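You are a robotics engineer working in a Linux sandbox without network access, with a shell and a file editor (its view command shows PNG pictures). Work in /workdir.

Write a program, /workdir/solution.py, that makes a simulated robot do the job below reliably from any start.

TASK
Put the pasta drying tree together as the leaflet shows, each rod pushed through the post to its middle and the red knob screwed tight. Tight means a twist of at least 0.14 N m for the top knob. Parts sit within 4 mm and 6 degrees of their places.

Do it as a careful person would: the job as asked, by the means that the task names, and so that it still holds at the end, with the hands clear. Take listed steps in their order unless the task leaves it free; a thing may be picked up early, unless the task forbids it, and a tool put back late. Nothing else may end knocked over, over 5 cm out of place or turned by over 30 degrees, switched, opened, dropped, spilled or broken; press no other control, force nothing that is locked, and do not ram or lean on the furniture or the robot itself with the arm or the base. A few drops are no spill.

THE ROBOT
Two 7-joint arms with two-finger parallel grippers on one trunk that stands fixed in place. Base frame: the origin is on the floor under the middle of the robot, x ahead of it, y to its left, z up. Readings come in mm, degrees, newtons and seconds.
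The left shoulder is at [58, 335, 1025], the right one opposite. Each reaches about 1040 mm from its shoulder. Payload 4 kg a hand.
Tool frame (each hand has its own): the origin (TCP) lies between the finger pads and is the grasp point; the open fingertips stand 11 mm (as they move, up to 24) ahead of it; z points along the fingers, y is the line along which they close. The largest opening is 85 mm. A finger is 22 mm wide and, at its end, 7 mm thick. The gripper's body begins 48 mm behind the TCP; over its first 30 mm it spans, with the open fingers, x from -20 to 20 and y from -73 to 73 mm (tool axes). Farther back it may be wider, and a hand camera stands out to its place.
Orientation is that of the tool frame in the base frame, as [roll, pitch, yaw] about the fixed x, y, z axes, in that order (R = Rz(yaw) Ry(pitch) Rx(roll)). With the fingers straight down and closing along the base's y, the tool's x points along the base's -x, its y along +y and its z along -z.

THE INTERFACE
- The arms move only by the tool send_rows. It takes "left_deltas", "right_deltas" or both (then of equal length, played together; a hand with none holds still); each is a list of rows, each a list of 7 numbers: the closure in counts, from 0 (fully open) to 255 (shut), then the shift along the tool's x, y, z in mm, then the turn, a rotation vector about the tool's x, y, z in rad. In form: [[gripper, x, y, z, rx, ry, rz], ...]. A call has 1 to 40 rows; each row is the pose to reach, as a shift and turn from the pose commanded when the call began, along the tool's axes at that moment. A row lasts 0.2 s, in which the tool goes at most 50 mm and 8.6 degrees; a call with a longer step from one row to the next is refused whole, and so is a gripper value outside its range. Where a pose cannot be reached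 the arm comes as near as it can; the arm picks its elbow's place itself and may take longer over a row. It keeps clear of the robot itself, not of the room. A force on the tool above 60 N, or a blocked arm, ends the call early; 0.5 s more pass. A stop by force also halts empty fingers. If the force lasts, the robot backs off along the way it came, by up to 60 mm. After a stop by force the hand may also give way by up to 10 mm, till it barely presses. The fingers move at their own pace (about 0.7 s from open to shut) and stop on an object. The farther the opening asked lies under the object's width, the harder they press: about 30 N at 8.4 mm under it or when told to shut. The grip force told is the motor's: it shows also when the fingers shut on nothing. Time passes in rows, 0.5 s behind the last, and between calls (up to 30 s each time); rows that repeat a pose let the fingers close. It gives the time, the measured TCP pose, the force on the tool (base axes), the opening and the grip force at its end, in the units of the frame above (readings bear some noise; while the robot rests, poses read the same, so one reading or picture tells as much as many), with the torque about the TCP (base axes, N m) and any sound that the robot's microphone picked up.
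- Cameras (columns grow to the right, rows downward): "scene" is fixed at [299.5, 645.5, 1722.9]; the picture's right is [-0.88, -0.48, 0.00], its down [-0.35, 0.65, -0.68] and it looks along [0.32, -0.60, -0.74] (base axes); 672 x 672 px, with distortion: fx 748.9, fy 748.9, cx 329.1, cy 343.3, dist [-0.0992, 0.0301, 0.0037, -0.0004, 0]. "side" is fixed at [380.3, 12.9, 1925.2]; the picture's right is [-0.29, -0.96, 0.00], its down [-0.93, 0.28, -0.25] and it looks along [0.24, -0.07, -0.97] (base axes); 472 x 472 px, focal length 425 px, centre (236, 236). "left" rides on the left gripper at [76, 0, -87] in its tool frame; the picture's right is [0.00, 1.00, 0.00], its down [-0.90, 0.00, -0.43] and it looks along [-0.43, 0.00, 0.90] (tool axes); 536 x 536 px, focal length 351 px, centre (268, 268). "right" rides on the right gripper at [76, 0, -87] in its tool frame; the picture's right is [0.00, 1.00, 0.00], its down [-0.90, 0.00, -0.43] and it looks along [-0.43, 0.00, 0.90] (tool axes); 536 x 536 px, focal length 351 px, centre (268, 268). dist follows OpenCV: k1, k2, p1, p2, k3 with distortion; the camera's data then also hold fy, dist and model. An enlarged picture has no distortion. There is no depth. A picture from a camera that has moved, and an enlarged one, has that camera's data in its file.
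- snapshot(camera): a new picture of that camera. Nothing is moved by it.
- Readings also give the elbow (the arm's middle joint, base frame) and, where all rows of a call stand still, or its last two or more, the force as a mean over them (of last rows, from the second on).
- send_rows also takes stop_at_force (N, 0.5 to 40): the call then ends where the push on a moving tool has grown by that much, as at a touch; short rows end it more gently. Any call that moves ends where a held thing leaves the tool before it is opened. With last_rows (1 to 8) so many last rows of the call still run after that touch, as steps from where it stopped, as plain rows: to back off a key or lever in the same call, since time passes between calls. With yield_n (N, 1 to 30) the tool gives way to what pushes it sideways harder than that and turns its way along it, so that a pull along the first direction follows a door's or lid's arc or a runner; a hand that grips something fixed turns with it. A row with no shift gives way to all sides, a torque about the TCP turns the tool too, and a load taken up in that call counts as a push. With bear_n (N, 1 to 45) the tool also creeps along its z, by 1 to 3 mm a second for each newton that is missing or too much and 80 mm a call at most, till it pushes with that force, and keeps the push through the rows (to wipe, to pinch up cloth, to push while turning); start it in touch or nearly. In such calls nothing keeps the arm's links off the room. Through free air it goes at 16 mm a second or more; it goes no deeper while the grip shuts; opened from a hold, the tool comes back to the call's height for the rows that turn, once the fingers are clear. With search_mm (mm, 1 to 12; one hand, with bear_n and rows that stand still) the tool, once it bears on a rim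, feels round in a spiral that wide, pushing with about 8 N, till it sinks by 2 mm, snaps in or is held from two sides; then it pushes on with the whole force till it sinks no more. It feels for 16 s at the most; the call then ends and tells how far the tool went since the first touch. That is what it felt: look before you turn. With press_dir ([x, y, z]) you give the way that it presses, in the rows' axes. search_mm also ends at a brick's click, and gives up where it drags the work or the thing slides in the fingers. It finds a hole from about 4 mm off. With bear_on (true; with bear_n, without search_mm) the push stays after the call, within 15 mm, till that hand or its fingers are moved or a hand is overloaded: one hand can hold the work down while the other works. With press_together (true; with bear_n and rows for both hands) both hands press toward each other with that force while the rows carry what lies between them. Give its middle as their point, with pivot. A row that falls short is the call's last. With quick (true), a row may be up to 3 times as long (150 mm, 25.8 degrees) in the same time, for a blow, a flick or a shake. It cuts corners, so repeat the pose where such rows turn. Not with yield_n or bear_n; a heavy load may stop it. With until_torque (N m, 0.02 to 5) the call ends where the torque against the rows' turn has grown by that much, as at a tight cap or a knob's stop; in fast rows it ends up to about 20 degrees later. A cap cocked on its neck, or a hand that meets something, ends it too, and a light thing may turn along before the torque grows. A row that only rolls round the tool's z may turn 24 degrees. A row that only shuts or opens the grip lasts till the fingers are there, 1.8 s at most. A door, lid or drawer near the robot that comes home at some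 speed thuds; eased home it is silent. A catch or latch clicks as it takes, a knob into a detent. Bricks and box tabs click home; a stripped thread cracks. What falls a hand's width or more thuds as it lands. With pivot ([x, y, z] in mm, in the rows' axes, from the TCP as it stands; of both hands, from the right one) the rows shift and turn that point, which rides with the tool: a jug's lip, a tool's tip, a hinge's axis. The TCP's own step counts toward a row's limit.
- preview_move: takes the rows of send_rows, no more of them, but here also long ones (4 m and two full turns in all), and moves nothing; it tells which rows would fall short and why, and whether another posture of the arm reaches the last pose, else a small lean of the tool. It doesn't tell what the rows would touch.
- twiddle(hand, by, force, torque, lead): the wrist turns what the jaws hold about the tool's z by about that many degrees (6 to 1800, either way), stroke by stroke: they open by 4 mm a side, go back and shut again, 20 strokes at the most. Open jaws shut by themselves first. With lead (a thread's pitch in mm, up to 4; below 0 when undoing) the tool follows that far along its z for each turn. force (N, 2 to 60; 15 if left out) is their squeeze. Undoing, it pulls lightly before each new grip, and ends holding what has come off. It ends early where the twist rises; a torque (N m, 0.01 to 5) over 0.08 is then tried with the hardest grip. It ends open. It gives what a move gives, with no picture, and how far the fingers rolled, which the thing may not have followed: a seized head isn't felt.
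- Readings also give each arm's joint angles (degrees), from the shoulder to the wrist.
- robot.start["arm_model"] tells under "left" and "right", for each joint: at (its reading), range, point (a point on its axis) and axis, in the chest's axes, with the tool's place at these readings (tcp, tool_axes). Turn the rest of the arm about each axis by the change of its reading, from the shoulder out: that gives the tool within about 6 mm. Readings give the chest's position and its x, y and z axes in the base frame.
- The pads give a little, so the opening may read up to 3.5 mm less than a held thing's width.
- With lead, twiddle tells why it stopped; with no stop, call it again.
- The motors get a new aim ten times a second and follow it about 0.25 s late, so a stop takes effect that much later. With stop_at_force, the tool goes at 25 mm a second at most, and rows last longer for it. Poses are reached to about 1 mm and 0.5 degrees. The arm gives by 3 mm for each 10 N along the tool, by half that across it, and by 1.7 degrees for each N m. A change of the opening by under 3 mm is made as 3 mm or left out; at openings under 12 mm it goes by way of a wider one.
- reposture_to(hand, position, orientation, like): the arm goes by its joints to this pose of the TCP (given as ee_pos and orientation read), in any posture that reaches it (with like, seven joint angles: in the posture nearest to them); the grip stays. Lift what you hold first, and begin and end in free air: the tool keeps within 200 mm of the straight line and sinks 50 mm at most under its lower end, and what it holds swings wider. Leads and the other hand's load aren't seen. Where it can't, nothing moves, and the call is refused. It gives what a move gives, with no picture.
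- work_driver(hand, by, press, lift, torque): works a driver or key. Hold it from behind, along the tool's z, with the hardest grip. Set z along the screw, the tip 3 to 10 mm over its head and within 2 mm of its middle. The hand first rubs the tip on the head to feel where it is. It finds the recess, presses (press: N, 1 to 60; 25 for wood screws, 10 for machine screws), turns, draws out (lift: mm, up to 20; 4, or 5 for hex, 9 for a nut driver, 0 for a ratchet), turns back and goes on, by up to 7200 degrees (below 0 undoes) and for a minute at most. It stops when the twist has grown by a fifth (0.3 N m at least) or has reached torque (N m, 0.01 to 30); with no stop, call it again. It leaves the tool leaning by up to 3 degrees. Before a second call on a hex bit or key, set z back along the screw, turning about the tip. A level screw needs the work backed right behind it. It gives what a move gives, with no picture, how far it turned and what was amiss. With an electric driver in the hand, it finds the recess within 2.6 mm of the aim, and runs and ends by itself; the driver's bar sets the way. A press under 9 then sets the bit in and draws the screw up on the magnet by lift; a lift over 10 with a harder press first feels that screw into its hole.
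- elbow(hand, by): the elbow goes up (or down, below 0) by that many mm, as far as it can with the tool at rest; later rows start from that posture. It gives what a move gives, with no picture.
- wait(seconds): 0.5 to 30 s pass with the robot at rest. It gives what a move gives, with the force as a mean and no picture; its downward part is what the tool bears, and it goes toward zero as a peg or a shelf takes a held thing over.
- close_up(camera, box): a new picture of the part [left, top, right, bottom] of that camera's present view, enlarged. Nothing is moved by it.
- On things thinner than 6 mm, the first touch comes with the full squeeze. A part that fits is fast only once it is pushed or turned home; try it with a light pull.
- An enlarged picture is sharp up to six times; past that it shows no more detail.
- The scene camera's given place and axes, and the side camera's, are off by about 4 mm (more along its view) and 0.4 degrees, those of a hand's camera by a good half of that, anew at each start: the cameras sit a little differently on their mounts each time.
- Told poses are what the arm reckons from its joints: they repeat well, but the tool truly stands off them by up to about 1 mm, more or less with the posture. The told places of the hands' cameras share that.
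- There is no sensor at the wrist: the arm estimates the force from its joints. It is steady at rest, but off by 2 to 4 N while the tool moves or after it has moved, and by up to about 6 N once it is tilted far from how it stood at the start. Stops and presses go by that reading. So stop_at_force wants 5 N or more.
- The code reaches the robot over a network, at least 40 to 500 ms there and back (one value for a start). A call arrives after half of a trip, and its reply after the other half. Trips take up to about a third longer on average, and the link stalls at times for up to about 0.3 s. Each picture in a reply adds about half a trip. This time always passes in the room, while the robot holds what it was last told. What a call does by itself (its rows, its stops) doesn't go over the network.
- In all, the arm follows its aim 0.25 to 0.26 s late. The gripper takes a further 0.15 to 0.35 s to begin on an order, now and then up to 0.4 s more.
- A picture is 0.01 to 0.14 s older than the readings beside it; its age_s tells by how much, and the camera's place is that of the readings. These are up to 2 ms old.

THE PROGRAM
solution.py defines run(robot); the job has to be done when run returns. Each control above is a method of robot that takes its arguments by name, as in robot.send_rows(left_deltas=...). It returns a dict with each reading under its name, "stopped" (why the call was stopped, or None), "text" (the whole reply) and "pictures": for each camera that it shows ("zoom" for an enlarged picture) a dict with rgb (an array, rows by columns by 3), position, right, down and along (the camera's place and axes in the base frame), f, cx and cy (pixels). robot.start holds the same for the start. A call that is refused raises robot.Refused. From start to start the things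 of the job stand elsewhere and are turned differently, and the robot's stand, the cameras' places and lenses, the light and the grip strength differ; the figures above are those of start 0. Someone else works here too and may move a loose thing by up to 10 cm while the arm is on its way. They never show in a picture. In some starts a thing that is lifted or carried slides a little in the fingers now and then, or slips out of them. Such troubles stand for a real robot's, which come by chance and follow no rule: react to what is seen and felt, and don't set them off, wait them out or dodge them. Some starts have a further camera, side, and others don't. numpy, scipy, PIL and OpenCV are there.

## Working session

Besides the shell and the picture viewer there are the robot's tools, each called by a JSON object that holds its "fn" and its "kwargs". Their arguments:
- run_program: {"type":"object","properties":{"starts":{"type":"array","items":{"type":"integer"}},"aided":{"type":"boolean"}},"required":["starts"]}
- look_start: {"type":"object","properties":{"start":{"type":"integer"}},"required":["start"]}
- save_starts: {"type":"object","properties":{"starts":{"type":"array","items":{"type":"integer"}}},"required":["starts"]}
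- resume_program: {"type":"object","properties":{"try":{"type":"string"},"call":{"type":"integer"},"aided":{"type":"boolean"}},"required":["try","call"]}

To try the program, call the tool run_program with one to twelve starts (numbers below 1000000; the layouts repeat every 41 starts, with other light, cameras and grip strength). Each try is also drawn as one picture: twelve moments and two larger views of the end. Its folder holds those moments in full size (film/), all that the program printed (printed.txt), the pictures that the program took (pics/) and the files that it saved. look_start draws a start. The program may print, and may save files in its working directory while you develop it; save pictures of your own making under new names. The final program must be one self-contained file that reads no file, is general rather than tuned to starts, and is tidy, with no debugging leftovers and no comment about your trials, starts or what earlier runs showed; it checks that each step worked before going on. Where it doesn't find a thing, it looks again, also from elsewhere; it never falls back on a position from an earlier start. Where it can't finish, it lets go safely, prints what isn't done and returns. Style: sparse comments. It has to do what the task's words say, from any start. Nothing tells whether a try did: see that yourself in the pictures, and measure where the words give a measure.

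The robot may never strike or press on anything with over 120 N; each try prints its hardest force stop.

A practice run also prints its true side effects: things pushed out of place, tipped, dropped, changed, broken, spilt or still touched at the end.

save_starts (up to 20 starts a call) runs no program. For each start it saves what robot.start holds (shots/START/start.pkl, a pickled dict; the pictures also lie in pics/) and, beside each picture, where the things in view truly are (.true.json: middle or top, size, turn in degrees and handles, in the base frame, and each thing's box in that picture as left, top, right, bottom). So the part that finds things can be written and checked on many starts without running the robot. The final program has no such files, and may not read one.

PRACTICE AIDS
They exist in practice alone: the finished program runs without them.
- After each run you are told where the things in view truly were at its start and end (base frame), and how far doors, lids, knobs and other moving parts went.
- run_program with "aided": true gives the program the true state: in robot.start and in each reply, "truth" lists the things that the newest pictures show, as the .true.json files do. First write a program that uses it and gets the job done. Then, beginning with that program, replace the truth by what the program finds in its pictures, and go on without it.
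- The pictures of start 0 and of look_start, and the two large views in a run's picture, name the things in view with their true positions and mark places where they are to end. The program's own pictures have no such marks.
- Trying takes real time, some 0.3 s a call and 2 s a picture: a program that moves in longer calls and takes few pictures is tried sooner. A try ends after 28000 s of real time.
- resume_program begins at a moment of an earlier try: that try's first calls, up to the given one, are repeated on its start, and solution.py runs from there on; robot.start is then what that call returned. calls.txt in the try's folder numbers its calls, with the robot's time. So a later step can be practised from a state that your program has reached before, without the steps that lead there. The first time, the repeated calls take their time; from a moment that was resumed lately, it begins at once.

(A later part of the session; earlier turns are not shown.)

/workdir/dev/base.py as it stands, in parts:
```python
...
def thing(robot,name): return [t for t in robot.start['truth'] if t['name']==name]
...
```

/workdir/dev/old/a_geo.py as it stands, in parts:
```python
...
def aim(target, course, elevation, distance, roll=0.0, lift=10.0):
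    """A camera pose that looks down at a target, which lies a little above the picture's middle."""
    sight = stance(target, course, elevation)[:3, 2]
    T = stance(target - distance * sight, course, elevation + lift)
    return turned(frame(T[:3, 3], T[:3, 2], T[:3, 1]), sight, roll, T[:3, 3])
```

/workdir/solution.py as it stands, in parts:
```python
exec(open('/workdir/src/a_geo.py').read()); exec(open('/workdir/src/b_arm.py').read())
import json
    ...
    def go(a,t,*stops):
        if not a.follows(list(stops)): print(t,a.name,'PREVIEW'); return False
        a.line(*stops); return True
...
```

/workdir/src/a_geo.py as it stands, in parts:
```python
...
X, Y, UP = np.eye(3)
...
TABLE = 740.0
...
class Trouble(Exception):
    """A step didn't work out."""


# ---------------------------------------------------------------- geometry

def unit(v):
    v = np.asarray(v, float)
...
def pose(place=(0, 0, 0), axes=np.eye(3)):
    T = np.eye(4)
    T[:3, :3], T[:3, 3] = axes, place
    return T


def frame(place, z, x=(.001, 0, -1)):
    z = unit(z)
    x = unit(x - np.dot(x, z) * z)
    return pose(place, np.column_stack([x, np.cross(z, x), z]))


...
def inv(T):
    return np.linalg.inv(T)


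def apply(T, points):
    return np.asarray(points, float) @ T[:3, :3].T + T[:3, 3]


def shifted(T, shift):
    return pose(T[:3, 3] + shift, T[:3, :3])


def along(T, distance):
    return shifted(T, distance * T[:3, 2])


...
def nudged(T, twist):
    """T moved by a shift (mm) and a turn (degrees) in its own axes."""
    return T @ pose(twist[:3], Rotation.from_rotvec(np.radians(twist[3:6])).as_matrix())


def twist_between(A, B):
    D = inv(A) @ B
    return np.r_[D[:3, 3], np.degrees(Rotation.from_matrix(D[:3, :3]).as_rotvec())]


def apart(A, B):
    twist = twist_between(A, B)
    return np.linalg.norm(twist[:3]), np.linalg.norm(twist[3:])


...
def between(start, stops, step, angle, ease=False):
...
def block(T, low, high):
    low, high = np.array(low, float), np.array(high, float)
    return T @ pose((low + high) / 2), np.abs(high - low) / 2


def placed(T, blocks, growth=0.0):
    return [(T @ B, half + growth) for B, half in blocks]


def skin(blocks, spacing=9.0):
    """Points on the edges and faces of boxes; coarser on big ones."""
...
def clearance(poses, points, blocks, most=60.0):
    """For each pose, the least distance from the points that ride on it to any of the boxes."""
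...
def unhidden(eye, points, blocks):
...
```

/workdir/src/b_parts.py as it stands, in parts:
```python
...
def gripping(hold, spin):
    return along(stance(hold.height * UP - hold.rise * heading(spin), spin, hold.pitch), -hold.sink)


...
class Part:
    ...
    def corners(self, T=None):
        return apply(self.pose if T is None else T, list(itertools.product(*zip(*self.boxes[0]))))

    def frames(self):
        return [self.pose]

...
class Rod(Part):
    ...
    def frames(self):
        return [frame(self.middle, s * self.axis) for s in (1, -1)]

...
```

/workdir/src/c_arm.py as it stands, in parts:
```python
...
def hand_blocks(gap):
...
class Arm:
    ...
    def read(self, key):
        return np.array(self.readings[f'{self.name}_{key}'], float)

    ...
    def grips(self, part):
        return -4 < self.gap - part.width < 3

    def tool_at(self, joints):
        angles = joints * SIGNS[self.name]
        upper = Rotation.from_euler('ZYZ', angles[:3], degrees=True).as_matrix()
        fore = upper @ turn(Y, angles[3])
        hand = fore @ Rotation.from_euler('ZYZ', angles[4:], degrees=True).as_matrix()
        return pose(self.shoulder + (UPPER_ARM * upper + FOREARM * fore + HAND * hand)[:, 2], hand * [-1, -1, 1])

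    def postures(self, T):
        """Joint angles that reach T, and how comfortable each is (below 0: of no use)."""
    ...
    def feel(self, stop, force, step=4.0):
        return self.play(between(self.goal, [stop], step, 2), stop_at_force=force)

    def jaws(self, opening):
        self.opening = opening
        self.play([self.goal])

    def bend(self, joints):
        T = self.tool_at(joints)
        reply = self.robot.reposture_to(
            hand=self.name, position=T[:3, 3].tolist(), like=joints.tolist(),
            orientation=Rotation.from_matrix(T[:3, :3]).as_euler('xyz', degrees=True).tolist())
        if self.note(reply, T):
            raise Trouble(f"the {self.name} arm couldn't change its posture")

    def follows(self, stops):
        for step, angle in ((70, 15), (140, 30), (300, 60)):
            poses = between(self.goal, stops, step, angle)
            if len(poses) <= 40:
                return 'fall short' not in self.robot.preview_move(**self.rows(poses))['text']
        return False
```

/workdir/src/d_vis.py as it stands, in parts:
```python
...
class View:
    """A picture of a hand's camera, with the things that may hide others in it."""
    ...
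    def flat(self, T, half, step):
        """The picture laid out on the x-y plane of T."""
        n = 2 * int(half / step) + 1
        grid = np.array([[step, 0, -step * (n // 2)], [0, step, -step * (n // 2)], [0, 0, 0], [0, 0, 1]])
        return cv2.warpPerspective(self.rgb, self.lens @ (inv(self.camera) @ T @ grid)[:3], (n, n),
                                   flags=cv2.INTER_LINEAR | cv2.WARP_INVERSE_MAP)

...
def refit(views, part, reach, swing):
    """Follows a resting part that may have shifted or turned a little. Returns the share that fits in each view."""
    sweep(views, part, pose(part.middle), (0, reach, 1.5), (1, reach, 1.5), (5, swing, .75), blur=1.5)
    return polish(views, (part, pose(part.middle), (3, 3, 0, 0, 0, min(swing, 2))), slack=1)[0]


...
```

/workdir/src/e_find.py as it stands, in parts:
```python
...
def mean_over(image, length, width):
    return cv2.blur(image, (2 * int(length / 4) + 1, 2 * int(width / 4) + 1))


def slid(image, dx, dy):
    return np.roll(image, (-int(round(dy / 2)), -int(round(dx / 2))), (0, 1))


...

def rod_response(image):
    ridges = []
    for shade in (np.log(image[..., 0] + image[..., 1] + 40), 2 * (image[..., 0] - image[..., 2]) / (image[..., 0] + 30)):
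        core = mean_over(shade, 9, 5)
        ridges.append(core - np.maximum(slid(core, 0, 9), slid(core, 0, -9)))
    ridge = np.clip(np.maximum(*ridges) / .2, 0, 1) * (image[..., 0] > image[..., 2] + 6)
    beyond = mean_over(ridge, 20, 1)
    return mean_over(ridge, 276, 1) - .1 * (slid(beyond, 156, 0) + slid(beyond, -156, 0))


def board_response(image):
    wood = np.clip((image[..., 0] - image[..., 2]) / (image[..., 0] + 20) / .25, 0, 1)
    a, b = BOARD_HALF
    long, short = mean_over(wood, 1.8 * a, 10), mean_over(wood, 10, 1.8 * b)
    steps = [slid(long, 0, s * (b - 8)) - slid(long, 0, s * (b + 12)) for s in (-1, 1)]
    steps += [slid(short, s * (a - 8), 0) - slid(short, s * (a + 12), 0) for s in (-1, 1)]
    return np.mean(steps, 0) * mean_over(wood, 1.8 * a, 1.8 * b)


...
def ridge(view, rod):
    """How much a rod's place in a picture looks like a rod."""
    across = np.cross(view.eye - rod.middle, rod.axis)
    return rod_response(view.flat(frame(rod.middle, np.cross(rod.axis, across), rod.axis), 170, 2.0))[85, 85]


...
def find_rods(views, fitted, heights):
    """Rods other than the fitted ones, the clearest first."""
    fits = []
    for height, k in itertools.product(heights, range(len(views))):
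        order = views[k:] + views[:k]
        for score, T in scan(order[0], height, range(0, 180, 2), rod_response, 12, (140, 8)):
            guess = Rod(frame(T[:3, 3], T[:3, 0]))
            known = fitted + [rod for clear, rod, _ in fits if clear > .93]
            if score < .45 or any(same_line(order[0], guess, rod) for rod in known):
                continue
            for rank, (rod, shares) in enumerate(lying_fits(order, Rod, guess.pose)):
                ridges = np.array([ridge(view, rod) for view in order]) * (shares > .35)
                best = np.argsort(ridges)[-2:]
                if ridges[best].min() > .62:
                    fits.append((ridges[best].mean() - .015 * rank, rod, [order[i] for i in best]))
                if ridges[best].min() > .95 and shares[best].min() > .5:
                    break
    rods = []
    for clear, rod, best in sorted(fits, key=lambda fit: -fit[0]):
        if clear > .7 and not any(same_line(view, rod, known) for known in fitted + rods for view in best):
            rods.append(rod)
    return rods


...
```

```bash
cd /workdir && python3 - <<'E'
p='src/e_find.py'; s=open(p).read()
a=s.index('def rod_response'); b=s.index('def board_response')
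s=s[:a]+'''def rod_response(image):
    red, green, blue = image.transpose(2, 0, 1)
    ridges = []
    for shade, lead in ((np.log(red + green + 40), 1.0), (2 * (red - blue) / (red + 30), 1.7)):
        core = mean_over(shade, 9, 5)
        ridges.append(core - lead * np.maximum(slid(core, 0, 9), slid(core, 0, -9)))
    ridge = np.clip(np.maximum(*ridges) / .2, 0, 1) * (red > blue + 6)
    beyond = mean_over(ridge, 20, 1)
    return mean_over(ridge, 276, 1) - .1 * (slid(beyond, 156, 0) + slid(beyond, -156, 0))


'''+s[b:]
s=s.replace("    return rod_response(view.flat(frame(rod.middle, np.cross(rod.axis, across), rod.axis), 170, 2.0))[85, 85]","    image = view.flat(frame(rod.middle, np.cross(rod.axis, across), rod.axis), 170, 2.0)\n    return rod_response(image)[84:87, 85].max()")
s=s.replace("ridges[best].mean() - .015 * rank","ridges[best].mean() - .01 * rank ** 2")
s=s.replace("if clear > .7 and","if clear > .62 and")
open(p,'w').write(s)
E
cd dev && python3 t_all.py | grep rods | cut -c1-90
```

```text
  rods 8 [1.33 1.7  0.   0.56 0.  ] 4.8 post [-0.39 -1.6   0.  ] -0.4 5.9 spot [-0.95  2.0
  rods 8 [0.8  1.04 0.   0.58 0.  ] 3.4 post [0.14 0.18 0.  ] -0.2 6.5 spot [-1.8  -0.48  
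  rods 8 [1.29 1.29 0.   0.3  0.  ] 3.5 post [1.16 0.73 0.  ] 0.1 6.2 spot [ 1.48 -0.31 -0
  rods 7 [0.81 1.48 0.   0.45 0.  ] 4.5 post [-0.1  -0.92  0.  ] -0.2 7.9 spot [ 0.95 -1.4
  rods 8 [2.48 0.57 0.   0.19 0.  ] 3.0 post [1.56 0.15 0.  ] -0.1 6.1 spot [2.39 0.71 0.5
  rods 8 [2.12 1.25 0.   0.59 0.  ] 4.9 post [ 0.36 -0.18  0.  ] 0.6 5.9 spot [0.91 0.1  4
  rods 8 [1.24 0.79 0.   0.45 0.  ] 4.5 post [ 0.87 -1.06  0.  ] -0.0 6.8 spot [ 0.73 -0.8
  rods 8 [2.24 0.76 0.   0.6  0.  ] 3.0 post [ 0.85 -0.84  0.  ] -0.3 5.9 spot [-1.38 -1.1
```

```bash
cd /workdir && cat > src/f_scene.py <<'E'
# ---------------------------------------------------------------- moving among the things

MARGIN, STANDOFF = 25.0, 80.0
Plan = namedtuple('Plan', 'cost arm part hold pick place lead')


def shifts(side):
    return [np.array([-back, out * side, up], float)
            for up, back, out in itertools.product((0, 50, 130, 260), (0, 110, 220), (0, 130))]


def detours(start, goal, side):
    """Routes as lists of stops, the shortest first."""
    middle = nudged(start, twist_between(start, goal) / 2)
    routes = [(0, [goal])]
    for shift in shifts(side)[1:]:
        a, m, b = (shifted(T, shift) for T in (start, middle, goal))
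        for stops in ([a, b, goal], [m, goal], [a, goal], [b, goal]):
            legs = np.diff([T[:3, 3] for T in [start] + stops], axis=0)
            routes.append((np.linalg.norm(legs, axis=1).sum() + 40 * len(stops) - shift[0], stops))
    return [stops for _, stops in sorted(routes, key=lambda route: route[0])]


class Scene:
    """What is known to stand where, and how the hands move and look among it."""

    def __init__(self, robot):
        self.robot = robot
        readings = dict(robot.start)
        self.arms = [Arm(robot, name, readings) for name in ('left', 'right')]
        self.foot = self.post = self.knob = None
        self.boards, self.loose, self.fitted = [], [], []
        self.table = block(pose(), (300, -1500, 0), (1600, 1500, TABLE))
        self.unseen = [block(pose(), (300, -1500, 0), (1600, 1500, TABLE + 80))]

    def other(self, arm):
        return self.arms[arm is self.arms[0]]

    def parts(self):
        return [part for part in (self.foot, self.post, self.knob, *self.loose, *self.fitted) if part]

    def obstacles(self, *skip):
        return [self.table] + self.unseen + [
            box for thing in self.boards + self.parts() if thing not in skip for box in thing.blocks()]

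    def around(self, arm):
        return self.obstacles(arm.held) + placed(np.eye(4), self.other(arm).blocks(), 15)

    def free(self, arm, poses, blocks, margin=MARGIN):
        """Whether a path keeps its distance; it may begin and end close to things."""
        room = clearance(poses, skin(arm.hand()), blocks)
        ramp = 3.0 * np.arange(len(poses))
        needed = np.minimum(margin, np.minimum(room[0] + ramp, max(room[-1], 4) + ramp[::-1]) - 1)
        return (room >= needed).all()

    def routes(self, arm, goal, blocks):
        for stops in detours(arm.goal, goal, arm.side):
            poses = [arm.goal] + between(arm.goal, stops, 20, 5)
            if arm.comfort(*stops) > 0 and self.free(arm, poses, blocks) and arm.comfort(*poses[::-3]) > -8:
                yield stops

    def travel(self, arm, goal, *then):
        """Takes a hand to a goal, in a posture from which it can go on through the further poses."""
        other = self.other(arm)
        for attempt in range(4):
            routes = self.routes(arm, goal, self.around(arm))
            blocked = True
            for stops in itertools.islice(routes, 5):
                blocked = False
                if arm.follows(stops + list(then)):
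                    return arm.go(*stops)
            if blocked and not attempt and not other.held and other.exit is None and apart(other.goal, other.rest)[0] > 5:
                self.make_way(other)
            elif not self.unwind(arm, goal):
                self.draw_back(arm)
        raise Trouble(f'the {arm.name} hand finds no way')

    def make_way(self, arm):
        for stops in itertools.islice(self.routes(arm, arm.rest, self.around(arm)), 5):
            if arm.follows(stops):
                return arm.go(*stops)
        return self.unwind(arm, arm.rest) or self.draw_back(arm)

    def draw_back(self, arm):
        for shift in sorted(shifts(arm.side)[1:], key=lambda shift: abs(np.linalg.norm(shift) - 200)):
            goal = shifted(arm.goal, shift)
            if self.free(arm, [arm.goal] + between(arm.goal, [goal], 20, 5), self.around(arm)) and arm.follows([goal]):
                return arm.go(goal)
        return None

    def unwind(self, arm, goal):
        """Goes by the joints into an easy posture near the goal, if there is room."""
        now, blocks = arm.read('joint angles'), self.around(arm)
        for shift in shifts(arm.side):
            joints, comfort = arm.postures(shifted(goal, shift))
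            best = (np.minimum(comfort, 25) - np.abs(joints[:, [2, 4, 6]]).sum(1) / 10).argmax()
            path = [arm.tool_at(q) for q in np.linspace(now, joints[best], 40)]
            if comfort[best] > 0 and self.free(arm, path, blocks, 45) and clearance(
                    path[-1:], skin(arm.hand()), blocks)[0] > 45:
                for q in np.linspace(now, joints[best], int(np.abs(joints[best] - now).max() / 50) + 2)[1:]:
                    arm.bend(q)
                return True
        return False

    def leave(self, arm):
        if arm.exit is not None:
            goal, arm.exit = arm.exit, None
            arm.go(goal, step=20)

    def look(self, arm, points=None, things=None):
        """A picture from a hand, enlarged to the points."""
        if points is None:
            picture = self.robot.snapshot(camera=arm.name)['pictures'][arm.name]
        else:
            lens = self.robot.start['pictures'][arm.name]
            size = len(lens['rgb'])
            seen = apply(inv(arm.pose @ CAMERA), points)
            uv = np.clip(size / 2 + lens['f'] * seen[:, :2] / np.maximum(seen[:, 2:], 20), 0, size)
            half = np.clip(np.ptp(uv, axis=0).max() / 2 + 16, size / 12, size / 2 - 1)
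            middle = np.clip((uv.min(0) + uv.max(0)) / 2, half + .5, size - half - .5)
            box = np.r_[middle - half, middle + half].tolist()
            picture = self.robot.close_up(camera=arm.name, box=box)['pictures']['zoom']
        return View(picture, arm, self.arms + (self.parts() if things is None else things))

    def watch(self, arm, points, course, elevation, distance, skip=(), keep_off=(), roll=0.0):
        """Brings a camera to where it sees the points, as nearly as it can from the given side."""
        arm.opening = WIDE
        other, hand = self.other(arm), skin(arm.hand())
        busy = placed(np.eye(4), other.blocks() + list(keep_off), 15) if other.held or keep_off else []
        screens = self.obstacles(*skip) + (other.blocks() if busy else [])
        options = []
        for swing, rise, back in itertools.product(range(-60, 61, 15), (0, -8, 12, 25), (0, 70)):
            T = aim(points.mean(0), course + swing, min(elevation + rise, 75), distance + back, roll)
            comfort = arm.comfort(T)
            if comfort > 3 and clearance([T], hand, self.obstacles() + busy)[0] > MARGIN + 5:
                hidden = 1 - unhidden((T @ CAMERA)[:3, 3], points, screens).mean()
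                options.append((abs(swing) + 1.5 * abs(rise) + back / 5 + 150 * hidden - min(comfort, 20), T))
        for _, T in sorted(options, key=lambda option: option[0])[:3]:
            try:
                return self.travel(arm, T)
            except NoWay:
                continue
        raise NoWay(f'the {arm.name} camera finds no place to look from')

    def usable(self, arm, hold, kind, frames, blocks, leads):
        """The tool poses at which an arm can have this hold on a part in one of the frames, with their costs."""
        hand, found = skin(hand_blocks(kind.opening)), []
        for (T, lead), spin in itertools.product(zip(frames, leads), kind.spins):
            tool = T @ gripping(hold, spin)
            if tool[2, 2] > .3 or abs(tool[2, 1]) > .55:
                continue
            path = [tool, shifted(tool, lead / 2), shifted(tool, lead), along(tool, -STANDOFF / 2), along(tool, -STANDOFF)]
            comfort = arm.comfort(*path[::2])
            if comfort > 0:
                room = clearance(path, hand, blocks, 12.0)
                if room.min() > .5:
                    found.append((40 * abs(tool[2, 1]) - min(comfort, 25) - room.min(), tool, lead))
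        return found

    def choose(self, parts, spots, leads, holds=None, extra=()):
        """Which arm takes which part how, so that it can bring it to one of the spots from its lead."""
        kind, plans = type(parts[0]), []
        for rank, hold in enumerate(holds or kind.holds):
            if plans and min(plan.cost for plan in plans) < 5 * rank - 60:
                break
            for arm in self.arms:
                places = self.usable(arm, hold, kind, spots, self.obstacles(*parts) + list(extra), leads)
                for part in parts if places else ():
                    picks = self.usable(arm, hold, kind, part.frames(), self.obstacles(part) + list(extra), [20 * UP] * 2)
                    plans += [Plan(5 * rank + a + b + np.dot(apart(pick, place), (.03, .1)), arm, part, hold, pick, place, lead)
                              for a, pick, _ in picks for b, place, lead in places]
        return min(plans, key=lambda plan: plan.cost, default=None)

    def grasp(self, plan):
        """Looks at a part once more from close by, and closes the jaws on it."""
        arm, part = plan.arm, plan.part
        grip = inv(plan.pick) @ part.pose
        arm.opening = part.opening
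        self.travel(arm, along(plan.pick, -STANDOFF), plan.pick)
        before = part.pose
        if refit([self.look(arm, part.corners())], part, 12, 4 * (part is not self.knob))[0] < .4:
            raise Trouble(f"the {part.name} isn't where it was")
        if apart(before, part.pose)[0] > 10:
            raise Trouble(f'the {part.name} has moved')
        self.close_on(arm, part, part.pose @ inv(grip), plan.hold.rise > 10)
        arm.grip, arm.source = grip, part.pose

    def close_on(self, arm, part, tool, low=False):
        arm.exit = arm.goal
        arm.go(along(tool, -35))
        if arm.feel(tool, 8) or low and arm.feel(shifted(tool, -6 * UP), 6, 1):
            if apart(arm.pose, tool)[0] > 8:
                raise Trouble(f'the {arm.name} hand met something on its way to the {part.name}')
            arm.go(shifted(arm.goal, 1.5 * UP))
        arm.jaws(0)
        if not arm.grips(part):
            arm.jaws(part.opening)
            raise Trouble(f'the {arm.name} hand missed the {part.name}')
        arm.held, arm.grip = part, inv(arm.pose) @ part.pose

    def bring(self, plan):
        """Takes the part and carries it to its lead."""
        arm = plan.arm
        self.grasp(plan)
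        arm.exit = None
        arm.go(shifted(arm.goal, 20 * UP), step=12)
        self.travel(arm, shifted(plan.place, plan.lead), plan.place)
        arm.exit = arm.goal

    def release(self, arm):
        part, arm.held = arm.held, None
        arm.jaws(part.opening)
        arm.exit = along(arm.goal, -STANDOFF)
        self.leave(arm)

    def set_down(self, arm, tool):
        arm.go(shifted(tool, 18 * UP), step=15)
        arm.feel(shifted(tool, -1.5 * UP), 5, 3)
        self.release(arm)
E
python3 - <<'E'
p='/workdir/src/a_geo.py'; s=open(p).read()
s=s.replace('''    """A step didn't work out."""
''','''    """A step didn't work out."""


class NoWay(Trouble):
    """A hand can't get to a pose."""
''')
open(p,'w').write(s)
p='/workdir/src/f_scene.py'; s=open(p).read()
s=s.replace("raise Trouble(f'the {arm.name} hand finds no way')","raise NoWay(f'the {arm.name} hand finds no way')")
open(p,'w').write(s)
E
```

```text
(no output)
```

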